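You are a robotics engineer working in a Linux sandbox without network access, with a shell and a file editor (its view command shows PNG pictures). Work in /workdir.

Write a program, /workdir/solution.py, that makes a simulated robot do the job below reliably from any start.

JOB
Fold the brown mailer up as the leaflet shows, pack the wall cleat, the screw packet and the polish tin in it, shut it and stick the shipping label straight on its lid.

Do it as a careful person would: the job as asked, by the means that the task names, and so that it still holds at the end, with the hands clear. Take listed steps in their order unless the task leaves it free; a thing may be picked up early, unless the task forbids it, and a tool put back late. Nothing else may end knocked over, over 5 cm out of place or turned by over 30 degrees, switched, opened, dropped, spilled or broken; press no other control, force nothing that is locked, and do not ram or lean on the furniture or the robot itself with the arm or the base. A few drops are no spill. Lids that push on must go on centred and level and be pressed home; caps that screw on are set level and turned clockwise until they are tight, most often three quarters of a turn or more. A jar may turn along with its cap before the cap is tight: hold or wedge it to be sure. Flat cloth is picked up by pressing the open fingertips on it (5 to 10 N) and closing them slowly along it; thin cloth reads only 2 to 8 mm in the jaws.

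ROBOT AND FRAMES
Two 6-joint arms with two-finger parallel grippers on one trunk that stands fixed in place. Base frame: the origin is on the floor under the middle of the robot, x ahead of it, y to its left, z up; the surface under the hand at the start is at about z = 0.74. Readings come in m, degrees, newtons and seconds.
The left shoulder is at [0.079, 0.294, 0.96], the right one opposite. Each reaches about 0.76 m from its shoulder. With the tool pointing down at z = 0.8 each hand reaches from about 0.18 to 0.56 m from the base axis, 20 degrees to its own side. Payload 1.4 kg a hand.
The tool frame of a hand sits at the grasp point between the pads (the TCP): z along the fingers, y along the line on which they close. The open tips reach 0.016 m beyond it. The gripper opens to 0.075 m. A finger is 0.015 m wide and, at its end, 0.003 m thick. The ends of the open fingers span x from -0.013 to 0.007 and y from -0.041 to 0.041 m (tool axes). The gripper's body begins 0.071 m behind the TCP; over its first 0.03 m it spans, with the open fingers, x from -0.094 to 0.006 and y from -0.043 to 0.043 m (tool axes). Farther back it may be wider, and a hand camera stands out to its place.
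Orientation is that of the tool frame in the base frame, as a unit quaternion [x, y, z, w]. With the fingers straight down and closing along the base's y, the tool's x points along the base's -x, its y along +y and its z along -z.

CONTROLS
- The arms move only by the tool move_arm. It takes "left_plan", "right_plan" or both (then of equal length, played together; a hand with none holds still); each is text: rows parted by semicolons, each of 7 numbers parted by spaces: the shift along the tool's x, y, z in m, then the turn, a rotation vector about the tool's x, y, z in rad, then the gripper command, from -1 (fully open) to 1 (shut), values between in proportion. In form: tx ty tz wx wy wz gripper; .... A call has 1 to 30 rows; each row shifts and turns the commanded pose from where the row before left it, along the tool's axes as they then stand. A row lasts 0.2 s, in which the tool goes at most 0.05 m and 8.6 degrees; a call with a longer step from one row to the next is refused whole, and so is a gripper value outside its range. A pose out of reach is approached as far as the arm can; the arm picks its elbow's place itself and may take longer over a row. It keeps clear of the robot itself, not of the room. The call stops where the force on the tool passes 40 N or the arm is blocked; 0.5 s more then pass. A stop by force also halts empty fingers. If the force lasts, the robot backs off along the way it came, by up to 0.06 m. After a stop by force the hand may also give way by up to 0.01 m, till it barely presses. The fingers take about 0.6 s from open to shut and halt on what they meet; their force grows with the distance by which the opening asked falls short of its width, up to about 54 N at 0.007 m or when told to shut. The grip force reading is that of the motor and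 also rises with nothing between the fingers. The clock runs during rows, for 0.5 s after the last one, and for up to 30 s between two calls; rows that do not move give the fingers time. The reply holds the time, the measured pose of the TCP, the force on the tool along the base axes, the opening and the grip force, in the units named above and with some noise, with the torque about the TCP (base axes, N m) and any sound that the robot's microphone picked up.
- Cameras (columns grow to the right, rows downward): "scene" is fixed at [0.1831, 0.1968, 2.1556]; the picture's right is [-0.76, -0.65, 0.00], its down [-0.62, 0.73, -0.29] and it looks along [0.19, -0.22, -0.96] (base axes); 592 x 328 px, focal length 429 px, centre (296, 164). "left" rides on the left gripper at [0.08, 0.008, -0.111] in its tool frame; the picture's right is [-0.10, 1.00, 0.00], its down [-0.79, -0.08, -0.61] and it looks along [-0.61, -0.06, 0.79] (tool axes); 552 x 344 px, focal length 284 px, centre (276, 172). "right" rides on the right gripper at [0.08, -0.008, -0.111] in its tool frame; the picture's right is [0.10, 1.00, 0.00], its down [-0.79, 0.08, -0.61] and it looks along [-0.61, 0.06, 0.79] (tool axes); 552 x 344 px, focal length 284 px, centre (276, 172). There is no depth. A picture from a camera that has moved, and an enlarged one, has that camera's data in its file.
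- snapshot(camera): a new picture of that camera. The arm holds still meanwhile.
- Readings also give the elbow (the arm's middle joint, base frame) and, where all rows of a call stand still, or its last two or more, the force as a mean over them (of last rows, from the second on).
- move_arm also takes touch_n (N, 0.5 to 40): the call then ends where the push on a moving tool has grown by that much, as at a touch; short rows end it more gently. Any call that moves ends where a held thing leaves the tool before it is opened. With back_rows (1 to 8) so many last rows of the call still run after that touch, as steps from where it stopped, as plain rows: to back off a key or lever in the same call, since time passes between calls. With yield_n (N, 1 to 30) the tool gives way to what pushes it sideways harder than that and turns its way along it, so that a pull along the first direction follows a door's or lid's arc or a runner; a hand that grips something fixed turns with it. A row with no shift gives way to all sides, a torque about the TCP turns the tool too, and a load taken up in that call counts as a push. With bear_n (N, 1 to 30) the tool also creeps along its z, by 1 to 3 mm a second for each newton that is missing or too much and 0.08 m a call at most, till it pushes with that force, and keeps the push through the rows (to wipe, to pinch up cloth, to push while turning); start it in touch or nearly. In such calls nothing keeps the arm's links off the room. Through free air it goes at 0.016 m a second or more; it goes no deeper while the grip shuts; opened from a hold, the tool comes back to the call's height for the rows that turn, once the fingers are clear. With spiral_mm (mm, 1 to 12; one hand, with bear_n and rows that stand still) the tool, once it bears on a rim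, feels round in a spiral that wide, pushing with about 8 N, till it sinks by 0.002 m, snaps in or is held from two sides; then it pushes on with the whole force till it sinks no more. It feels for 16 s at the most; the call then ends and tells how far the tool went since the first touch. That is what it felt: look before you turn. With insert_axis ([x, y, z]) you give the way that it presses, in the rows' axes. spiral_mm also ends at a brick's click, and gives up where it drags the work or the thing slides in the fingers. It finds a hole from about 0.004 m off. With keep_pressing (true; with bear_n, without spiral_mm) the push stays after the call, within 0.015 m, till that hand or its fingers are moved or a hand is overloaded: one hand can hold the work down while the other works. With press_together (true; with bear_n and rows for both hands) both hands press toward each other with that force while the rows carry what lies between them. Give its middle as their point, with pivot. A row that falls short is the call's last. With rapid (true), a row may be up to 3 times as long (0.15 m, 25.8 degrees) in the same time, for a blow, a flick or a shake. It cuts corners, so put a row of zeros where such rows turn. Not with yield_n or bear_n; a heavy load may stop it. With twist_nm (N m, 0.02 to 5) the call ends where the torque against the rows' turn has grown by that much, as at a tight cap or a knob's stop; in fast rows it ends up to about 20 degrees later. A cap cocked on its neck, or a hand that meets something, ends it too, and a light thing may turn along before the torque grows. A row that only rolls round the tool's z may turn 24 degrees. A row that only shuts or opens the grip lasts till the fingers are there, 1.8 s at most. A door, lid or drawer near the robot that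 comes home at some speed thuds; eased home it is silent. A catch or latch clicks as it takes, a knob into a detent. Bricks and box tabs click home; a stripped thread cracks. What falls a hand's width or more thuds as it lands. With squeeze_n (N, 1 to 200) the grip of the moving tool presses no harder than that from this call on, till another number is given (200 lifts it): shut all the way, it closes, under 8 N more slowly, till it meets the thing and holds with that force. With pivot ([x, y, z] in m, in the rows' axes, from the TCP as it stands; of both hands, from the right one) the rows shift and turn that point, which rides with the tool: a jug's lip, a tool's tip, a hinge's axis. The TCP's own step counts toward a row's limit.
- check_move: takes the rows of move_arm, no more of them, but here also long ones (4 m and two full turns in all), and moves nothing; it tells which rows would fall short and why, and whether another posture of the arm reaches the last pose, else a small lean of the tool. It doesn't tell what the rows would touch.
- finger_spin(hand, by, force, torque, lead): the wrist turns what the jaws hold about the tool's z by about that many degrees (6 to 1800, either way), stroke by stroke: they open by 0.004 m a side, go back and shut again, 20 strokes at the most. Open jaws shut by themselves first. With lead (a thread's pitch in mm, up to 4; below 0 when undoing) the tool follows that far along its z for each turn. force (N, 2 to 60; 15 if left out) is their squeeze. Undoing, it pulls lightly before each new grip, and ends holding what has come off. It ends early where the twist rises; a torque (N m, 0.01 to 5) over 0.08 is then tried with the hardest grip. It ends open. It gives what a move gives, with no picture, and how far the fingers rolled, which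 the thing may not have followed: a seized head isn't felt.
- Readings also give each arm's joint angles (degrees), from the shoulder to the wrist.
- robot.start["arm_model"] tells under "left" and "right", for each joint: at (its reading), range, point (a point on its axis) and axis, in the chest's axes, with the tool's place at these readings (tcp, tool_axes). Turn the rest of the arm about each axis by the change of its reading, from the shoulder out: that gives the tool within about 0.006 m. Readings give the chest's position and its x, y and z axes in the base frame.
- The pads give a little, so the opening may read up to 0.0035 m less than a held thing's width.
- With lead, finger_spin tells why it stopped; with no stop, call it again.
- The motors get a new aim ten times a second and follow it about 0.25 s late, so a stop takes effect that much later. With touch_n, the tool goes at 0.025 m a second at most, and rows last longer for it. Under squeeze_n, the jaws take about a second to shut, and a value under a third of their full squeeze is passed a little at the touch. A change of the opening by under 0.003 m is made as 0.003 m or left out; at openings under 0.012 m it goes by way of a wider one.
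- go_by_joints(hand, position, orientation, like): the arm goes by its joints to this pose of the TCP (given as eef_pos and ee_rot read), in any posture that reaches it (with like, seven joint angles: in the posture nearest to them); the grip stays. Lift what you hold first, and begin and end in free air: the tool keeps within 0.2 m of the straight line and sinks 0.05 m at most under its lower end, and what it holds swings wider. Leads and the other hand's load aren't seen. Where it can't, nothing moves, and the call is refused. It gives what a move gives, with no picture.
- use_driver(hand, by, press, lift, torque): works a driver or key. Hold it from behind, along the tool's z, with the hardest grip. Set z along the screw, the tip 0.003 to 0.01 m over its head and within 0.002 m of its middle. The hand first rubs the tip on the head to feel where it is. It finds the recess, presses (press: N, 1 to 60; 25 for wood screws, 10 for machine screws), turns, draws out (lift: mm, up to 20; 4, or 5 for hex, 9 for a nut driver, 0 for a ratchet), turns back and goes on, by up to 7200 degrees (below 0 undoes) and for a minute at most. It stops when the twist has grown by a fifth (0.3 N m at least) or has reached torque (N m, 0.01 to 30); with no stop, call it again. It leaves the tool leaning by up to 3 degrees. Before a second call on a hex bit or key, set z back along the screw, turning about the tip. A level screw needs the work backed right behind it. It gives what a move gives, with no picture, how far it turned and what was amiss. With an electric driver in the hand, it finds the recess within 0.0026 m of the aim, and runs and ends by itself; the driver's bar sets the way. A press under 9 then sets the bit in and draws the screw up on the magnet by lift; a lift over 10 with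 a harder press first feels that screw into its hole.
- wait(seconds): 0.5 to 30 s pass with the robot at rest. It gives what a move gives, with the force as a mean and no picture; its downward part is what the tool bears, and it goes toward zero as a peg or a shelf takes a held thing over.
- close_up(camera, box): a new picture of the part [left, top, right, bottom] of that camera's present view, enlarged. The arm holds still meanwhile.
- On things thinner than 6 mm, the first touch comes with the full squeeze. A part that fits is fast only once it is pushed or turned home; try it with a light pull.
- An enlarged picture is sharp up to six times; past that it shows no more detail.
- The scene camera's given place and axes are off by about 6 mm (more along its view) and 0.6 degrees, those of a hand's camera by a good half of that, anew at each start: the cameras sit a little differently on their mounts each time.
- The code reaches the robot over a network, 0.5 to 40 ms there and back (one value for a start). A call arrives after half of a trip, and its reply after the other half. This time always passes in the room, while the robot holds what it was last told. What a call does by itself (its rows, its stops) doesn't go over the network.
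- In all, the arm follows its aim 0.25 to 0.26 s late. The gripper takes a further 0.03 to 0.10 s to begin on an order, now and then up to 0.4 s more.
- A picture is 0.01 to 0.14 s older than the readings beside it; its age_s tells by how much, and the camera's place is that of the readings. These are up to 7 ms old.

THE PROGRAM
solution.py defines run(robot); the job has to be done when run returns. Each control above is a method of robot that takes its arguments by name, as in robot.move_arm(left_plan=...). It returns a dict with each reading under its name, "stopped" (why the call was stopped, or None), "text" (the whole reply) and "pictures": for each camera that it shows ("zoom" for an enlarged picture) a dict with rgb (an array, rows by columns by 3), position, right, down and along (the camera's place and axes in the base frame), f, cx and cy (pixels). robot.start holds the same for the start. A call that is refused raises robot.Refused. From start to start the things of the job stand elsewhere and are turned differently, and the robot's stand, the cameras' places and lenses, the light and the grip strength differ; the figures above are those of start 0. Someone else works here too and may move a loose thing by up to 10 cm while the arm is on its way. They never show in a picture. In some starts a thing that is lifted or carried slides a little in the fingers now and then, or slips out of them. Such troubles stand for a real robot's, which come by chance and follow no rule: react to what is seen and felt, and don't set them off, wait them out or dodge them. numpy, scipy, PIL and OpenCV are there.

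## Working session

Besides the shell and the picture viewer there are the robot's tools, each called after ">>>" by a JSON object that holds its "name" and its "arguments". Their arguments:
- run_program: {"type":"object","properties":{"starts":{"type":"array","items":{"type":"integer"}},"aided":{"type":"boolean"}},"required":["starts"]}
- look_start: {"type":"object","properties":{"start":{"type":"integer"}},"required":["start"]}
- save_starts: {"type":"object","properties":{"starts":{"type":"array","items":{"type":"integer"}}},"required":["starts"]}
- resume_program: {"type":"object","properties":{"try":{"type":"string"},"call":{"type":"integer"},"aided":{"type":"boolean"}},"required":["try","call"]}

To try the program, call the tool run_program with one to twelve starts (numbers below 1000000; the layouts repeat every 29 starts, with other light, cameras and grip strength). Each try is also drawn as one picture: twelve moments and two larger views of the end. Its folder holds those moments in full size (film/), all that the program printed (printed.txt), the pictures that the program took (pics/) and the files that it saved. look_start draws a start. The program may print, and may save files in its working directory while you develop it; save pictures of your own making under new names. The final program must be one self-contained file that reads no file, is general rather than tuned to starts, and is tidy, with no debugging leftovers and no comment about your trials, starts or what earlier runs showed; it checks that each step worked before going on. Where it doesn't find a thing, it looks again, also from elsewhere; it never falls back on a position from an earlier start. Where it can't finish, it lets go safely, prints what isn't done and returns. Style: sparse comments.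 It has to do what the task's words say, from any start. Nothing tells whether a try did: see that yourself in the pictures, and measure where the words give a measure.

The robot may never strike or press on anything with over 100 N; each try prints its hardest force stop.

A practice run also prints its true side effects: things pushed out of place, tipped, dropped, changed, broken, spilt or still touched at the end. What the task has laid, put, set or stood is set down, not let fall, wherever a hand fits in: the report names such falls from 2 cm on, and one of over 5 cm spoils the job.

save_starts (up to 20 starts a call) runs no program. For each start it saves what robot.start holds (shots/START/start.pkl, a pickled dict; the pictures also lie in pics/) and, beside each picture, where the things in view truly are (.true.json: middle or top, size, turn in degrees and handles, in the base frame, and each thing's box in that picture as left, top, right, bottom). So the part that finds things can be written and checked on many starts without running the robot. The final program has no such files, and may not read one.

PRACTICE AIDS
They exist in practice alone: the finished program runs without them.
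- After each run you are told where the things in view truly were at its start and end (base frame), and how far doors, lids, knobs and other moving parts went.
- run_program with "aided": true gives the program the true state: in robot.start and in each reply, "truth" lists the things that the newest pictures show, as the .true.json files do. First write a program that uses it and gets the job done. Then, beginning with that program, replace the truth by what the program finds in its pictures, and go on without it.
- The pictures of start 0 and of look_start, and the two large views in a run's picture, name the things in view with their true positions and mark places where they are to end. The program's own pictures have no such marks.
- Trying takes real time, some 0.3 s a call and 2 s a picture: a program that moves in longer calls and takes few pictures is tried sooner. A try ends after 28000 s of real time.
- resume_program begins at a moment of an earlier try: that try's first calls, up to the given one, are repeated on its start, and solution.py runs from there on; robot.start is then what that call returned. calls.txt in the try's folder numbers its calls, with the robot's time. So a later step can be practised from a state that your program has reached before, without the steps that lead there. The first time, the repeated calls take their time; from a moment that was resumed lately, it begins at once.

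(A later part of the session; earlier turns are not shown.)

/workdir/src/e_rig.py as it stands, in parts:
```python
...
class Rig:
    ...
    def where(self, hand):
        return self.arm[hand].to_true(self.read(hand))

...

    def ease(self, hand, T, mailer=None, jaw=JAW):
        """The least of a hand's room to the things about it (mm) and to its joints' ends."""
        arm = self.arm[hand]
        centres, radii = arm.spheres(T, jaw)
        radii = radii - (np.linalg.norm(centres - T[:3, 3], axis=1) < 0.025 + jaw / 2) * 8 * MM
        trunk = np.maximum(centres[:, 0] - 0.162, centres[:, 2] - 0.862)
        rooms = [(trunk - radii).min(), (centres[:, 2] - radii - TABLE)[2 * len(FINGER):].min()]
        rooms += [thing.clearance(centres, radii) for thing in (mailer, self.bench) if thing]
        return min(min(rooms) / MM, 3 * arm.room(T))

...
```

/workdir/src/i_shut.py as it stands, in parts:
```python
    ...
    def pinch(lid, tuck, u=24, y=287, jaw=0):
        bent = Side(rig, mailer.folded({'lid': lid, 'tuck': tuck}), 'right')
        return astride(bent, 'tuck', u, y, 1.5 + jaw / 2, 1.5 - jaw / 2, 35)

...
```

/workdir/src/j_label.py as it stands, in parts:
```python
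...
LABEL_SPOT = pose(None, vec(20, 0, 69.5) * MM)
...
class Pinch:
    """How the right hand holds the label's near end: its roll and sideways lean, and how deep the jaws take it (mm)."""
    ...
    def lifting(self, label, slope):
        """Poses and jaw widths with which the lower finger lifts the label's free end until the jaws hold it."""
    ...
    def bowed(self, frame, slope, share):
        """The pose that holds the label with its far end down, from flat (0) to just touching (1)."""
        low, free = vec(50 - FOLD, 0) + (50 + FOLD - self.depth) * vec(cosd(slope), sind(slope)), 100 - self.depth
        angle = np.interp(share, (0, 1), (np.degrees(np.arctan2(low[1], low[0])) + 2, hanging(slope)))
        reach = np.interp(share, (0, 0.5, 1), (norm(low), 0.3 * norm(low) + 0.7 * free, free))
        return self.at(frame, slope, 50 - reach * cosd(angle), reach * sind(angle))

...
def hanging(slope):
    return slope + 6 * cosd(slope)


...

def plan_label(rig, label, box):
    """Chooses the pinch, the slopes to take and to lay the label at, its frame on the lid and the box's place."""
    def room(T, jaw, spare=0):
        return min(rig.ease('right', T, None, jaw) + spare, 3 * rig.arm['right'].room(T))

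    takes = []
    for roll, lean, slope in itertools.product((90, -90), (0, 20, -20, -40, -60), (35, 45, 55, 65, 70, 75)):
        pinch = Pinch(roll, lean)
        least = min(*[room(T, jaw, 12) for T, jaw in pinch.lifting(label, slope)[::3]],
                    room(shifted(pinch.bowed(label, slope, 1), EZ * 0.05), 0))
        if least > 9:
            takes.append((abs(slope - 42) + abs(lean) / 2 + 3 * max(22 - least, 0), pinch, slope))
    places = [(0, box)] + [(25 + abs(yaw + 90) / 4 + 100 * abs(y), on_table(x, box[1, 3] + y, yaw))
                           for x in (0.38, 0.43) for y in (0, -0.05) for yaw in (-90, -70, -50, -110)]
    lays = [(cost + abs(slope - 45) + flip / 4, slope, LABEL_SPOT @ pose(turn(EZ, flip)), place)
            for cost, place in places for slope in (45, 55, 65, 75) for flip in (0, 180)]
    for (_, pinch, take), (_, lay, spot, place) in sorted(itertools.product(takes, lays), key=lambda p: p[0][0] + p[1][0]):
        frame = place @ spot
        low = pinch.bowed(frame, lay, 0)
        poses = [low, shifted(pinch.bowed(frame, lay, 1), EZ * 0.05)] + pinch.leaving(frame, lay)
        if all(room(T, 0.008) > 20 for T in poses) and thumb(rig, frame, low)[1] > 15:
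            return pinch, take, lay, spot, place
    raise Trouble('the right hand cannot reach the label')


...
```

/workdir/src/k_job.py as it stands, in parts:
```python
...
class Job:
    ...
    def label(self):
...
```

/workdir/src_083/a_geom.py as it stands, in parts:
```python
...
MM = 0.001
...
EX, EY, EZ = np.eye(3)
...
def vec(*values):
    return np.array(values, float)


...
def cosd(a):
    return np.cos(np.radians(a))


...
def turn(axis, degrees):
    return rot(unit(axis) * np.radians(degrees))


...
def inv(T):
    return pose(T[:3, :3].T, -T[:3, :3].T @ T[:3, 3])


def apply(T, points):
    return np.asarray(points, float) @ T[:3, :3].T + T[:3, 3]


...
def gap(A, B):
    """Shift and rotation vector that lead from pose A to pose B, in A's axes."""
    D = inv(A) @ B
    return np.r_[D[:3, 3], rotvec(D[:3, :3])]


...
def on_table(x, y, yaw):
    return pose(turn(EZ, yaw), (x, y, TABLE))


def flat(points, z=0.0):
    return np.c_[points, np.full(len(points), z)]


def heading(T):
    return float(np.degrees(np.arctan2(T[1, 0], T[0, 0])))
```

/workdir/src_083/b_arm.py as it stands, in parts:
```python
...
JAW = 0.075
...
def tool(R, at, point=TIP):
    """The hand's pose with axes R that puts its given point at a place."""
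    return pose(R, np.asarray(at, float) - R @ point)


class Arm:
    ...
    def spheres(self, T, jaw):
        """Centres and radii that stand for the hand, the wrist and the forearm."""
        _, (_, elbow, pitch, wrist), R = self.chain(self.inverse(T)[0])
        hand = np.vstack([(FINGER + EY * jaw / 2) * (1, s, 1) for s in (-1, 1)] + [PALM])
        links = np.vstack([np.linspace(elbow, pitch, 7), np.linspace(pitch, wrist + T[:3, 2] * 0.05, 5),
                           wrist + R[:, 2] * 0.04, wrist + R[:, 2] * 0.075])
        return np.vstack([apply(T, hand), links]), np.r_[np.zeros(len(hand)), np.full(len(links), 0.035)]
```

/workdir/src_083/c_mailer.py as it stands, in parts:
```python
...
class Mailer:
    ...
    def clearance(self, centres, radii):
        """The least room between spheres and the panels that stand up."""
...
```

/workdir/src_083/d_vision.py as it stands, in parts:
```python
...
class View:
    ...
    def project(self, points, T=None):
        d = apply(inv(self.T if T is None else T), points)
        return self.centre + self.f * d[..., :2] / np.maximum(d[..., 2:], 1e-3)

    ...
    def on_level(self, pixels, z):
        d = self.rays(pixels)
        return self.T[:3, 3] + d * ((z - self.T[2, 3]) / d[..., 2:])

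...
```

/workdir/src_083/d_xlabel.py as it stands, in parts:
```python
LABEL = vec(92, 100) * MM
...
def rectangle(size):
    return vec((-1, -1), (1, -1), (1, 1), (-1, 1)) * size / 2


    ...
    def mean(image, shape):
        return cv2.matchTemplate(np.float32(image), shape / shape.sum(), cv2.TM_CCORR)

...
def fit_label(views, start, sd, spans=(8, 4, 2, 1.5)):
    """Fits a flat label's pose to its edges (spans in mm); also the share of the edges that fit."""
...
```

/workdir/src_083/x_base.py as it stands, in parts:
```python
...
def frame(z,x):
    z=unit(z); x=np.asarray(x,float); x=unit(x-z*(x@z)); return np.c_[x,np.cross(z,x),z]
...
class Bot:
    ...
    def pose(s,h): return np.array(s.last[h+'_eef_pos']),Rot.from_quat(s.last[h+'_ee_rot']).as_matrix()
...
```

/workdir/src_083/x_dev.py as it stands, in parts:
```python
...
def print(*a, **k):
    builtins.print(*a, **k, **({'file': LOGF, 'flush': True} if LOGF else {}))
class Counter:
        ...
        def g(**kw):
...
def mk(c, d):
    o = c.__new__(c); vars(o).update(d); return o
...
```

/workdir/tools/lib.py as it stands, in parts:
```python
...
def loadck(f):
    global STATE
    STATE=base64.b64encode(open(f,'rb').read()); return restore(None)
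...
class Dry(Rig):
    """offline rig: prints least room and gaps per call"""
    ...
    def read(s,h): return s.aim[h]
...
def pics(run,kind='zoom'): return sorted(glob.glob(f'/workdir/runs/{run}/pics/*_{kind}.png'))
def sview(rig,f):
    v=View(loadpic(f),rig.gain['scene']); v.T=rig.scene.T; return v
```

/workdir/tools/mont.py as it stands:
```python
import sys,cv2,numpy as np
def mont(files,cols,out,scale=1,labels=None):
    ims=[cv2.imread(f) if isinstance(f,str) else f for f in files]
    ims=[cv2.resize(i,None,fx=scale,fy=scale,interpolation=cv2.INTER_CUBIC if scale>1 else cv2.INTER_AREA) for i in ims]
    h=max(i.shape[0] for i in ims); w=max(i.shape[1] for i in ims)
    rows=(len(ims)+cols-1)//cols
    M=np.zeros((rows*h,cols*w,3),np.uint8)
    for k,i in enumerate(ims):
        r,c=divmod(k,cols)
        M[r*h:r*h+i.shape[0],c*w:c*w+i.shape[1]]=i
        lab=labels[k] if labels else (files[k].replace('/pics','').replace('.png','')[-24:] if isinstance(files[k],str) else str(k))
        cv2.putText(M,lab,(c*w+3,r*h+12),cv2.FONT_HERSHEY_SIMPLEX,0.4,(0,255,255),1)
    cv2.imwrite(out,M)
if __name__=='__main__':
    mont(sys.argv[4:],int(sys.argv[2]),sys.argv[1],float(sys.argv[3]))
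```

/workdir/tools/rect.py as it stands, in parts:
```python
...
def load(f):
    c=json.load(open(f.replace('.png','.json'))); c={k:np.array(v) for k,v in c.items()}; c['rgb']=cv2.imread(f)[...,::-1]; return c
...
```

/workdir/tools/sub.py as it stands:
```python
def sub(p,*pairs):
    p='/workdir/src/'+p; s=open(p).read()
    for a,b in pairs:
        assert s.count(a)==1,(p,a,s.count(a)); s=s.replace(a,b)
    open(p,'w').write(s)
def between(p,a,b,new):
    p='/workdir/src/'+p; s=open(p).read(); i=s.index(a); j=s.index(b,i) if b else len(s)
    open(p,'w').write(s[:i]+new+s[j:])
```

```bash
cd /workdir && python3 - <<'E'
exec(open('tools/sub.py').read())
sub('src/e_rig.py',
('''    def ease(self, hand, T, mailer=None, jaw=JAW):
        """The least of a hand's room to the things about it (mm) and to its joints' ends."""''',
'''    def ease(self, hand, T, mailer=None, jaw=JAW, spare=0):
        """The least of a hand's room to the things about it (mm; they may come nearer by spare) and to its joints' ends."""'''),
('''        rooms += [thing.clearance(centres, radii) for thing in (mailer, self.bench) if thing]''',
'''        rooms += [thing.clearance(centres, radii) + spare * MM for thing in (mailer, self.bench) if thing]'''))
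sub('src/j_label.py',
('''def plan_label(rig, label, box):
    """Chooses the pinch, the slopes to take and to lay the label at, its frame on the lid and the box's place."""
    def room(T, jaw, spare=0):
        return min(rig.ease('right', T, None, jaw) + spare, 3 * rig.arm['right'].room(T))

    takes = []
''','''def plan_label(rig, label, box, tried):
    """Chooses the pinch, the slopes to take and to lay the label at, its frame on the lid and the box's place."""
    def room(T, jaw, spare=0):
        return rig.ease('right', T, None, jaw, spare)

    takes = []
'''),
('''            takes.append((abs(slope - 42) + abs(lean) / 2 + 3 * max(22 - least, 0), pinch, slope))''',
'''            takes.append((abs(slope - 42) + abs(lean) / 2 + 3 * max(20 - least, 0) + 12 * tried.count((roll, lean, slope)), pinch, slope))'''))
E
cat > /tmp/t3.py <<'E'
exec(open('/workdir/tools/lib.py').read())
LB=pickle.load(open('/tmp/lb.pkl','rb'))
D=Dry(quiet=True)
for n,(b,st) in sorted(LB.items()):
    D.bench=mk(Bench,b); tried=[]; out=[]
    for k in range(3):
        try: pinch,take,lay,spot,place=plan_label(D,D.bench.label,st['shutting'],tried)
        except Trouble as e: out.append('NONE'); break
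        P=pinch.lifting(D.bench.label,take)
        out.append('%d %d t%d l%d f%d %s e%d'%(pinch.roll,pinch.lean,take,lay,heading(spot),'' if place is st['shutting'] else '(%d %d %d)'%(*(place[:2,3]*1000),heading(place)),min(D.ease('right',T,None,j) for T,j in P)))
        tried.append((pinch.roll,pinch.lean,take))
    print(n,(D.bench.label[:2,3]*1000).round(),round(heading(D.bench.label)),' | '.join(out),flush=True)
E
time python3 /tmp/t3.py
```

```text
Traceback (most recent call last):
  File "<stdin>", line 2, in <module>
  File "<string>", line 2, in sub
FileNotFoundError: [Errno 2] No such file or directory: '/workdir/src/src/e_rig.py'
Traceback (most recent call last):
  File "/tmp/t3.py", line 7, in <module>
    try: pinch,take,lay,spot,place=plan_label(D,D.bench.label,st['shutting'],tried)
                                   ~~~~~~~~~~^^^^^^^^^^^^^^^^^^^^^^^^^^^^^^^^^^^^^^
TypeError: plan_label() takes 3 positional arguments but 4 were given

real	0m0.324s
user	0m0.502s
sys	0m0.028s
```

```bash
cd /workdir && python3 - <<'E'
exec(open('tools/sub.py').read())
sub('e_rig.py',
('''    def ease(self, hand, T, mailer=None, jaw=JAW):
        """The least of a hand's room to the things about it (mm) and to its joints' ends."""''',
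'''    def ease(self, hand, T, mailer=None, jaw=JAW, spare=0):
        """The least of a hand's room to the things about it (mm; they may come nearer by spare) and to its joints' ends."""'''),
('''        rooms += [thing.clearance(centres, radii) for thing in (mailer, self.bench) if thing]''',
'''        rooms += [thing.clearance(centres, radii) + spare * MM for thing in (mailer, self.bench) if thing]'''))
sub('j_label.py',
('''def plan_label(rig, label, box):
    """Chooses the pinch, the slopes to take and to lay the label at, its frame on the lid and the box's place."""
    def room(T, jaw, spare=0):
        return min(rig.ease('right', T, None, jaw) + spare, 3 * rig.arm['right'].room(T))

    takes = []
''','''def plan_label(rig, label, box, tried):
    """Chooses the pinch, the slopes to take and to lay the label at, its frame on the lid and the box's place."""
    def room(T, jaw, spare=0):
        return rig.ease('right', T, None, jaw, spare)

    takes = []
'''),
('''            takes.append((abs(slope - 42) + abs(lean) / 2 + 3 * max(22 - least, 0), pinch, slope))''',
'''            takes.append((abs(slope - 42) + abs(lean) / 2 + 3 * max(20 - least, 0) + 12 * tried.count((roll, lean, slope)), pinch, slope))'''))
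E
time python3 /tmp/t3.py
```

```text
0 [ 534. -397.] -81 90 0 t45 l45 f0  e13 | 90 0 t35 l45 f0  e12 | 90 0 t55 l45 f0  e14
1 [ 479. -401.] -53 -90 -40 t45 l45 f0 (430 0 -50) e9 | -90 -40 t55 l45 f0 (430 0 -50) e11 | -90 -40 t45 l45 f0 (430 0 -50) e9
2 [ 490. -423.] -54 -90 -40 t45 l45 f0 (430 0 -50) e9 | -90 -20 t55 l45 f0 (430 0 -50) e6 | -90 -40 t35 l45 f0 (430 0 -50) e9
3 [ 434. -470.] -103 90 0 t45 l45 f0  e13 | 90 0 t35 l45 f0  e12 | 90 0 t55 l45 f0  e14
4 [ 402. -331.] -116 90 0 t45 l45 f0  e13 | 90 0 t35 l45 f0  e12 | 90 0 t55 l45 f0  e14
5 [ 335. -348.] -122 90 0 t45 l45 f0  e13 | 90 0 t55 l45 f0  e14 | 90 -20 t45 l45 f0  e11
6 [ 560. -459.] -115 90 0 t45 l45 f0  e13 | 90 0 t35 l45 f0  e12 | 90 0 t55 l45 f0  e14
7 [ 447. -383.] -107 90 0 t45 l45 f0  e13 | 90 0 t35 l45 f0  e12 | 90 0 t55 l45 f0  e14
8 [ 537. -392.] -74 90 -20 t45 l45 f0  e11 | 90 -20 t35 l45 f0  e10 | 90 -20 t55 l45 f0  e12
9 [ 331. -395.] -73 90 -20 t70 l45 f0  e15 | 90 -20 t75 l45 f0  e16 | 90 -20 t70 l45 f0  e15
10 [ 418. -390.] -94 90 0 t45 l45 f0  e13 | 90 0 t55 l45 f0  e14 | 90 -20 t45 l45 f0  e11
11 [ 428. -390.] -64 -90 -20 t45 l45 f0 (430 0 -50) e11 | -90 -20 t35 l45 f0 (430 0 -50) e10 | -90 0 t65 l45 f0 (430 0 -70) e15
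12 [ 352. -382.] -80 90 -20 t65 l45 f0  e14 | 90 -20 t70 l45 f0  e15 | 90 -20 t75 l45 f0  e16
13 [ 498. -425.] -74 90 -20 t45 l45 f0  e11 | 90 -20 t35 l45 f0  e10 | 90 -20 t55 l45 f0  e12
14 [ 248. -387.] -108 90 -40 t75 l45 f0 (430 0 -70) e14 | 90 -40 t70 l45 f0 (430 0 -70) e13 | 90 -40 t75 l45 f0 (430 0 -70) e14
15 [ 397. -412.] -88 90 0 t45 l45 f0  e13 | 90 0 t55 l45 f0  e14 | 90 0 t45 l45 f0  e13
16 [ 490. -328.] -81 90 0 t45 l45 f0  e13 | 90 0 t35 l45 f0  e12 | 90 0 t55 l45 f0  e14
17 [ 451. -588.] -101 90 0 t35 l45 f0  e12 | 90 -20 t45 l45 f0  e11 | 90 -20 t35 l45 f0  e10
18 [ 400. -392.] -70 90 -20 t55 l45 f0  e12 | 90 -20 t65 l45 f0  e14 | 90 -20 t70 l45 f0  e15
19 [ 394. -358.] -76 90 -20 t55 l45 f0  e12 | 90 0 t70 l45 f0  e16 | 90 0 t75 l45 f0  e18
20 [ 310. -445.] -61 NONE
21 [ 382. -481.] -90 90 -20 t55 l45 f0  e12 | 90 -20 t65 l45 f0  e14 | 90 -20 t55 l45 f0  e12
22 [ 340. -440.] -67 -90 -20 t55 l45 f0 (430 0 -50) e5 | -90 -20 t65 l45 f0 (430 0 -50) e14 | -90 -20 t70 l45 f0 (430 0 -50) e15
23 [ 263. -363.] -118 90 -20 t65 l45 f0  e14 | 90 -20 t70 l45 f0  e15 | 90 -20 t75 l45 f0  e16
24 [ 387. -387.] -110 90 0 t45 l45 f0  e13 | 90 0 t55 l45 f0  e14 | 90 -20 t45 l45 f0  e11
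25 [ 281. -387.] -102 90 0 t70 l45 f0  e16 | 90 0 t75 l45 f0  e18 | 90 -20 t65 l45 f0  e14
26 [ 333. -376.] -88 90 0 t65 l45 f0  e15 | 90 0 t70 l45 f0  e16 | 90 0 t75 l45 f0  e18
27 [ 343. -327.] -105 90 0 t55 l45 f0  e14 | 90 -20 t45 l45 f0  e11 | 90 0 t65 l45 f0  e15
28 [ 484. -352.] -58 90 -20 t35 l45 f0  e9 | -90 -20 t45 l45 f0 (430 27 -50) e11 | -90 -20 t35 l45 f0 (430 27 -50) e10
real	0m25.641s
user	0m24.701s
sys	0m1.132s
```

```bash
cd /workdir && cat > /tmp/t4.py <<'E'
exec(open('/workdir/tools/lib.py').read())
LB=pickle.load(open('/tmp/lb.pkl','rb'))
D=Dry(quiet=True); arm=D.arm['right']
def trunk(T,jaw):
    C,r=arm.spheres(T,jaw); g=np.maximum(C[:,0]-0.162,C[:,2]-0.862)-r; return round(g.min()*1000,1),int(g.argmin()),C[g.argmin()]*1000
for n in (20,14):
  b,st=LB[n]; D.bench=mk(Bench,b); label=D.bench.label; print(n)
  for roll, lean, slope in itertools.product((90, -90), (20,0, -20, -30,-40, -60), (45,55, 65, 70, 75,80)):
    pinch=Pinch(roll,lean); P=pinch.lifting(label,slope)
    e=[round(D.ease('right',T,None,j,12)) for T,j in P[::3]]
    if min(e)>0: print(roll,lean,slope,e,round(min(3*arm.room(T) for T,j in P)),trunk(*P[0]))
rig,st=loadck('runs/084_start20/ck_1.pkl'); arm=rig.arm['right']
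for n,aim,r,o in pickle.load(open('runs/084_start20/log.pkl','rb'))[-16:-6]:
    rig.reply=r; print(n,trunk(rig.where('right'),r['right_grip_width']),[l for l in r['text'].split('\n') if 'reach' in l])
E
python3 /tmp/t4.py
```

```text
20
-90 -20 70 [1, 9, 13, 9, 5] 75 (np.float64(18.4), 192, array([ 180.4, -352.7,  874.5]))
-90 -20 75 [5, 11, 16, 16, 13] 82 (np.float64(24.7), 192, array([ 186.7, -349.2,  880.3]))
-90 -20 80 [9, 14, 20, 21, 18] 91 (np.float64(30.4), 192, array([ 192.4, -346. ,  886.6]))
-90 -30 65 [7, 21, 20, 19, 14] 35 (np.float64(6.6), 192, array([ 168.6, -337.9,  849.6]))
-90 -30 70 [15, 25, 27, 23, 18] 42 (np.float64(15.0), 193, array([ 163.3, -323.7,  877. ]))
-90 -30 75 [21, 32, 30, 27, 22] 50 (np.float64(20.9), 193, array([ 169.8, -320.1,  882.9]))
-90 -30 80 [25, 35, 33, 32, 27] 59 (np.float64(24.9), 192, array([ 186.9, -327.7,  863.7]))
-90 -40 70 [2, 16, 14, 10, 8] 13 (np.float64(2.4), 193, array([ 164.4, -306.1,  850.9]))
-90 -40 75 [7, 18, 17, 13, 11] 22 (np.float64(6.9), 193, array([ 168.9, -303.6,  856.1]))
-90 -40 80 [11, 20, 20, 18, 14] 31 (np.float64(10.7), 193, array([ 172.7, -301.5,  861.9]))
14
90 0 80 [5, 16, 26, 38, 37] 55 (np.float64(5.4), 127, array([ 167.4, -367.1,  861.8]))
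90 -20 70 [1, 16, 23, 27, 21] 48 (np.float64(1.1), 143, array([ 163.1, -323. ,  858.6]))
90 -20 75 [6, 18, 28, 33, 27] 59 (np.float64(6.0), 143, array([ 168. , -324.6,  867. ]))
90 -20 80 [14, 24, 33, 36, 33] 71 (np.float64(13.7), 135, array([ 175.7, -330.3,  868.5]))
90 -30 65 [4, 20, 21, 19, 17] 61 (np.float64(4.2), 143, array([ 166.2, -303.3,  851.3]))
90 -30 70 [9, 23, 27, 25, 23] 70 (np.float64(8.5), 143, array([ 170.5, -304.7,  854.6]))
90 -30 75 [13, 25, 30, 31, 29] 80 (np.float64(13.1), 143, array([ 175.1, -306.2,  862.9]))
90 -30 80 [18, 28, 33, 35, 32] 89 (np.float64(18.0), 143, array([ 180. , -307.8,  872.1]))
90 -40 65 [11, 27, 25, 27, 22] 87 (np.float64(11.3), 143, array([ 173.3, -290.1,  845.6]))
90 -40 70 [15, 30, 26, 29, 25] 95 (np.float64(15.1), 143, array([ 177.1, -291.4,  848.7]))
90 -40 75 [19, 32, 29, 30, 26] 102 (np.float64(19.2), 143, array([ 181.2, -292.7,  856.9]))
90 -40 80 [24, 34, 32, 31, 27] 109 (np.float64(23.6), 143, array([ 185.6, -294.1,  866. ]))
90 -60 45 [2, 20, 20, 20, 13] 85 (np.float64(2.4), 186, array([ 164.4, -246.8,  861.6]))
90 -60 55 [15, 21, 20, 20, 14] 87 (np.float64(16.0), 183, array([ 178. , -236.9,  838.3]))
90 -60 65 [17, 25, 20, 20, 15] 85 (np.float64(23.8), 143, array([ 185.8, -275.8,  829.7]))
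90 -60 70 [19, 27, 20, 20, 16] 82 (np.float64(26.2), 143, array([ 188.2, -276.6,  832.2]))
90 -60 75 [20, 29, 21, 20, 16] 79 (np.float64(28.9), 143, array([ 190.9, -277.5,  839.9]))
90 -60 80 [20, 30, 25, 20, 17] 75 (np.float64(31.9), 143, array([ 193.9, -278.5,  848.7]))
-90 -20 80 [6, 18, 24, 36, 35] 57 (np.float64(6.1), 44, array([ 165.1, -377.9,  868.1]))
-90 -30 75 [3, 15, 16, 15, 12] 11 (np.float64(3.1), 44, array([ 165.1, -358.2,  864.2]))
-90 -30 80 [11, 22, 22, 21, 19] 18 (np.float64(10.9), 44, array([ 170.1, -359.8,  872.9]))
50 (np.float64(62.3), 3, array([ 216.6, -440.3,  924.3])) []
53 (np.float64(40.6), 39, array([ 198.9, -448.1,  902.6])) []
54 (np.float64(28.6), 192, array([ 175.5, -350.2,  890.6])) []
55 (np.float64(27.3), 192, array([ 177.8, -353.6,  889.3])) []
56 (np.float64(17.5), 192, array([ 179.5, -353.9,  875.7])) []
57 (np.float64(18.0), 192, array([ 180. , -354.9,  874.7])) []
58 (np.float64(16.2), 192, array([ 178.2, -354.2,  874.4])) []
60 (np.float64(29.6), 192, array([ 191.6, -347.5,  891.5])) []
61 (np.float64(32.8), 192, array([ 187.2, -352.8,  894.8])) []
62 (np.float64(31.9), 192, array([ 181.2, -355.7,  893.9])) []
```

```bash
cd /workdir && python3 - <<'E'
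exec(open('tools/sub.py').read())
sub('j_label.py',('(0, 20, -20, -40, -60), (35','(0, 20, -20, -30, -40, -60), (35'))
E
time python3 /tmp/t3.py | grep -E '^(1|2|9|11|12|14|18|19|20|21|22|23|25|26|28) '
```

```text
1 [ 479. -401.] -53 -90 -40 t45 l45 f0 (430 0 -50) e9 | -90 -40 t55 l45 f0 (430 0 -50) e11 | -90 -40 t45 l45 f0 (430 0 -50) e9
2 [ 490. -423.] -54 -90 -30 t45 l45 f0 (430 0 -50) e10 | -90 -30 t35 l45 f0 (430 0 -50) e9 | -90 -40 t45 l45 f0 (430 0 -50) e9
9 [ 331. -395.] -73 90 -20 t70 l45 f0  e15 | 90 -20 t75 l45 f0  e16 | 90 -20 t70 l45 f0  e15
11 [ 428. -390.] -64 -90 -20 t45 l45 f0 (430 0 -50) e11 | -90 -20 t35 l45 f0 (430 0 -50) e10 | -90 0 t65 l45 f0 (430 0 -70) e15
12 [ 352. -382.] -80 90 -20 t65 l45 f0  e14 | 90 -20 t70 l45 f0  e15 | 90 -20 t75 l45 f0  e16
14 [ 248. -387.] -108 90 -40 t75 l45 f0 (430 0 -70) e14 | 90 -40 t70 l45 f0 (430 0 -70) e13 | 90 -40 t75 l45 f0 (430 0 -70) e14
18 [ 400. -392.] -70 90 -20 t55 l45 f0  e12 | 90 -20 t65 l45 f0  e14 | 90 -20 t70 l45 f0  e15
19 [ 394. -358.] -76 90 -20 t55 l45 f0  e12 | 90 0 t70 l45 f0  e16 | 90 0 t75 l45 f0  e18
20 [ 310. -445.] -61 -90 -30 t75 l45 f0 (430 0 -50) e14 | -90 -30 t70 l45 f0 (430 0 -50) e10 | -90 -30 t75 l45 f0 (430 0 -50) e14
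21 [ 382. -481.] -90 90 -20 t55 l45 f0  e12 | 90 -20 t65 l45 f0  e14 | 90 -20 t55 l45 f0  e12
22 [ 340. -440.] -67 -90 -20 t55 l45 f0 (430 0 -50) e5 | -90 -20 t65 l45 f0 (430 0 -50) e14 | -90 -20 t70 l45 f0 (430 0 -50) e15
23 [ 263. -363.] -118 90 -20 t65 l45 f0  e14 | 90 -20 t70 l45 f0  e15 | 90 -20 t75 l45 f0  e16
25 [ 281. -387.] -102 90 0 t70 l45 f0  e16 | 90 0 t75 l45 f0  e18 | 90 -20 t65 l45 f0  e14
26 [ 333. -376.] -88 90 0 t65 l45 f0  e15 | 90 0 t70 l45 f0  e16 | 90 0 t75 l45 f0  e18
28 [ 484. -352.] -58 90 -20 t35 l45 f0  e9 | -90 -20 t45 l45 f0 (430 27 -50) e11 | 90 -30 t35 l45 f0 (430 27 -70) e9
real	0m29.209s
user	0m28.331s
sys	0m1.083s
```

```bash
cd /workdir && cat > /tmp/t5.py <<'E'
exec(open('/workdir/tools/lib.py').read())
ims=[]
for s in (9,25,23,18):
    run=f'084_start{s}'; rig,st=loadck(f'runs/{run}/ck_1.pkl')
    ims.append(cv2.imread(pics(run)[-1]))
    print(pics(run)[-1],ims[-1].shape)
mont(ims,2,'/tmp/a.png',1.3)
E
python3 /tmp/t5.py
```

```text
/workdir/runs/084_start9/pics/078_zoom.png (328, 592, 3)
/workdir/runs/084_start25/pics/078_zoom.png (328, 592, 3)
/workdir/runs/084_start23/pics/076_zoom.png (328, 592, 3)
/workdir/runs/084_start18/pics/077_zoom.png (328, 592, 3)
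```

View /tmp/a.png

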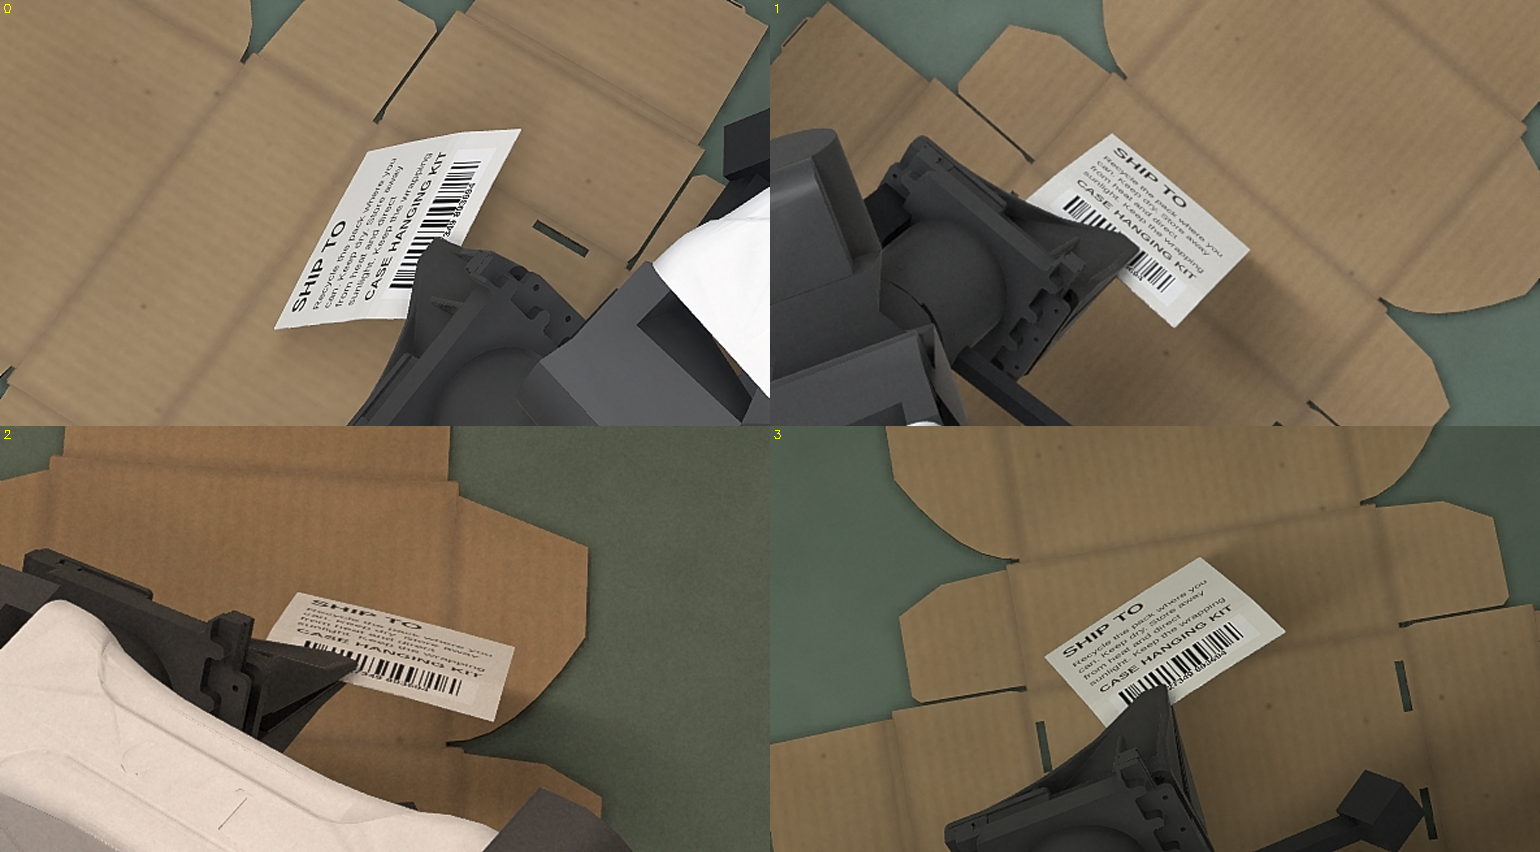

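```bash
cd /workdir && cat > /tmp/t6.py <<'E'
exec(open('/workdir/tools/lib.py').read())
import re
for s in (9,18,19,20,22,23,25,28):
    run=f'084_start{s}'; rig,st=loadck(f'runs/{run}/ck_1.pkl')
    L=pickle.load(open(f'runs/{run}/log.pkl','rb')); rig.reply=L[-1][2]
    p=[l for l in open(f'runs/{run}/log.txt') if 'plan' in l][0].replace('[',' ').replace(']',' ').split()
    roll,lean,take,lay,fl,x,y,yaw=map(float,p[2:]); frame=on_table(x*MM,y*MM,yaw)@LABEL_SPOT; pinch=Pinch(roll,lean); slope=lay
    nominal = pinch.bowed(frame, slope, 1)
    hangs = tool(frame[:3, :3] @ turn(EX, -hanging(slope)), apply(frame, EY * 0.05), EY * 0.05)
    guess = rig.where('right') @ inv(nominal) @ hangs
    v=sview(rig,pics(run)[-1]); o=[]
    for sd in (vec(0.008, 0.012, 0.0015, 0.04, 0.02, 0.06),vec(0.008, 0.012, 0.0001, 0.04, 0.002, 0.06)):
        label,share=fit_label([v],guess,sd,(14,8,4,2,1.5)); g=gap(guess,label)
        far=lambda T:apply(T,vec((-0.046,0.05,0),(0.046,0.05,0)))
        on=apply(inv(frame),v.on_level(v.project(far(label)),far(guess)[:,2].mean()))-apply(inv(frame),far(guess))
        o.append('%.2f %s %s far %s %.1f'%(share,g[:3]*1000,np.degrees(g[3:]),on.mean(0)[:2]*1000,np.degrees((on[1,1]-on[0,1])/0.092)))
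    print(s,' | '.join(o))
E
python3 /tmp/t6.py
```

```text
9 0.80 [ -8.7 -17.1   5.4] [-1.5  0.6  1. ] far [-2.8 -5.2] -0.1 | 0.81 [-4.3 -8.5  0. ] [-1.2  0.   0.9] far [-2.5 -5.3] 0.5
18 0.90 [ 1.3  0.1 -4.2] [-0.8 -0.2 -0.4] far [ 1.3 -4.2] -0.1 | 0.90 [ 0.3 -6.4 -0.1] [-1.1  0.1 -0.4] far [ 1.3 -4.2] -0.3
19 0.89 [-1.7 -2.7 -2.5] [-1.1  0.3  0.1] far [-1.7 -4.4] -0.2 | 0.86 [-2.1 -6.7 -0. ] [-1.2  0.5  0.1] far [-1.7 -4.4] -0.3
20 0.90 [-5.3 -1.9 -3.1] [-1.3 -0.1  0.5] far [-5.9 -4.8] 0.2 | 0.90 [-6.  -7.8 -0.1] [-1.5  0.1  0.5] far [-5.9 -4.8] 0.1
22 0.81 [-2.7  0.2 -3.7] [-1.4 -0.2 -0.3] far [-2.5 -4.7] 0.1 | 0.78 [-3.1 -7.5 -0. ] [-1.7 -0.1 -0.6] far [-2.3 -4.6] -0.2
23 0.81 [-0.6 -2.6 -4.6] [-0.9  0.6 -2.2] far [ 1.4 -6.5] -1.4 | 0.40 [ 0.   8.5 -0. ] [ 9.1  0.  -2.5] far [ 2.4 10.7] -1.2
25 0.42 [-3.   3.5 -0.7] [-3.  -3.  -0.4] far [-2.2 -1.1] 2.5 | 0.33 [-3.  15.9 -0. ] [ 7.3 -0.  -1.4] far [-1.3 13.4] -0.7
28 0.91 [-5.4 -1.4 -2.9] [-1.3 -0.1  0.4] far [-5.9 -4.3] 0.3 | 0.91 [-5.9 -6.1 -0.1] [-1.5  0.1  0.5] far [-6.  -4.3] 0.2
```

```bash
cd /workdir && python3 - <<'E'
exec(open('tools/sub.py').read())
sub('j_label.py',('return slope + 6 * cosd(slope)','return slope + 10.5 * cosd(slope)'))
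E
cat > /tmp/t6.py <<'E'
exec(open('/workdir/tools/lib.py').read())
import re
ims=[]
for s in (9,18,19,20,22,23,25,28):
    run=f'084_start{s}'; rig,st=loadck(f'runs/{run}/ck_1.pkl')
    L=pickle.load(open(f'runs/{run}/log.pkl','rb')); rig.reply=L[-1][2]
    p=[l for l in open(f'runs/{run}/log.txt') if 'plan' in l][0].replace('[',' ').replace(']',' ').split()
    roll,lean,take,lay,fl,x,y,yaw=map(float,p[2:]); frame=on_table(x*MM,y*MM,yaw)@LABEL_SPOT; pinch=Pinch(roll,lean); slope=lay
    nominal = pinch.bowed(frame, slope, 1)
    hangs = tool(frame[:3, :3] @ turn(EX, -hanging(slope)), apply(frame, EY * 0.05), EY * 0.05)
    guess = rig.where('right') @ inv(nominal) @ hangs
    v=sview(rig,pics(run)[-1]); o=[]
    for sd in (vec(0.008, 0.012, 0.0001, 0.03, 0.002, 0.06),):
      fits=[fit_label([v],guess@pose(None,EY*dy*MM),sd,(10,6,4,2,1.5)) for dy in (0,-12,9)]
      for label,share in fits:
        g=gap(guess,label)
        o.append('%.2f %s %s'%(share,g[:3]*1000,np.degrees(g[3:])))
    label=max(fits,key=lambda f:f[1])[0]
    im=np.ascontiguousarray(v.rgb.clip(0,255).astype(np.uint8)[...,::-1])
    for T,c in ((guess,(0,0,255)),(label,(0,255,255))): cv2.polylines(im,[np.round(v.project(apply(T,flat(rectangle(LABEL))))*16).astype(np.int32)],True,c,1,cv2.LINE_AA,4)
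    ims.append(im[:,120:470])
    print(s,' | '.join(o))
mont(ims,4,'/tmp/a.png',1.2)
E
python3 /tmp/t6.py
```

```text
9 0.86 [-3.1 -5.8  0. ] [2.1 0.  0.4] | 0.86 [-3.1 -5.8  0. ] [2.1 0.  0.5] | 0.66 [-2.7 -3.5  0. ] [ 0.8 -0.2  0.4]
18 0.90 [ 0.7 -3.7 -0. ] [ 2.2  0.  -0.5] | 0.90 [ 0.7 -3.7 -0. ] [ 2.2  0.  -0.5] | 0.78 [ 0.9  4.6 -0. ] [-2.6 -0.  -1.3]
19 0.88 [-1.8 -3.9 -0. ] [2.1 0.3 0. ] | 0.88 [-1.8 -3.9 -0. ] [2.1 0.3 0. ] | 0.76 [-1.7  5.1 -0. ] [-3.1 -0.  -0.6]
20 0.91 [-5.6 -4.5 -0. ] [1.8 0.  0.5] | 0.91 [-5.6 -4.5 -0. ] [1.8 0.  0.5] | 0.91 [-5.6 -4.5 -0. ] [1.8 0.  0.5]
22 0.79 [-2.8 -3.8 -0. ] [ 1.6 -0.  -0.4] | 0.79 [-2.8 -3.8 -0. ] [ 1.6 -0.  -0.4] | 0.81 [-2.7 10.7 -0. ] [-4.7 -0.3 -0.5]
23 0.76 [-0.4  0.1 -2. ] [ 0.4 -0.1 -2.1] | 0.82 [-0.6 -4.7 -2.3] [ 2.2  0.  -2.2] | 0.44 [ 0.3 16.6 -0. ] [-0.1 -2.  -2.1]
25 0.38 [-3.2 13.9 -0. ] [ 5.5 -0.1 -1. ] | 0.88 [ -3.1 -18.   -0.1] [ 1.9 -0.6 -0.8] | 0.34 [-3.1 21.7 -0. ] [ 5.3 -0.  -1.1]
28 0.91 [-5.6 -3.1 -0. ] [ 1.8 -0.   0.5] | 0.91 [-5.6 -3.1 -0. ] [ 1.8 -0.   0.5] | 0.74 [-5.5  0.5 -0. ] [-0.3 -0.   0.2]
```

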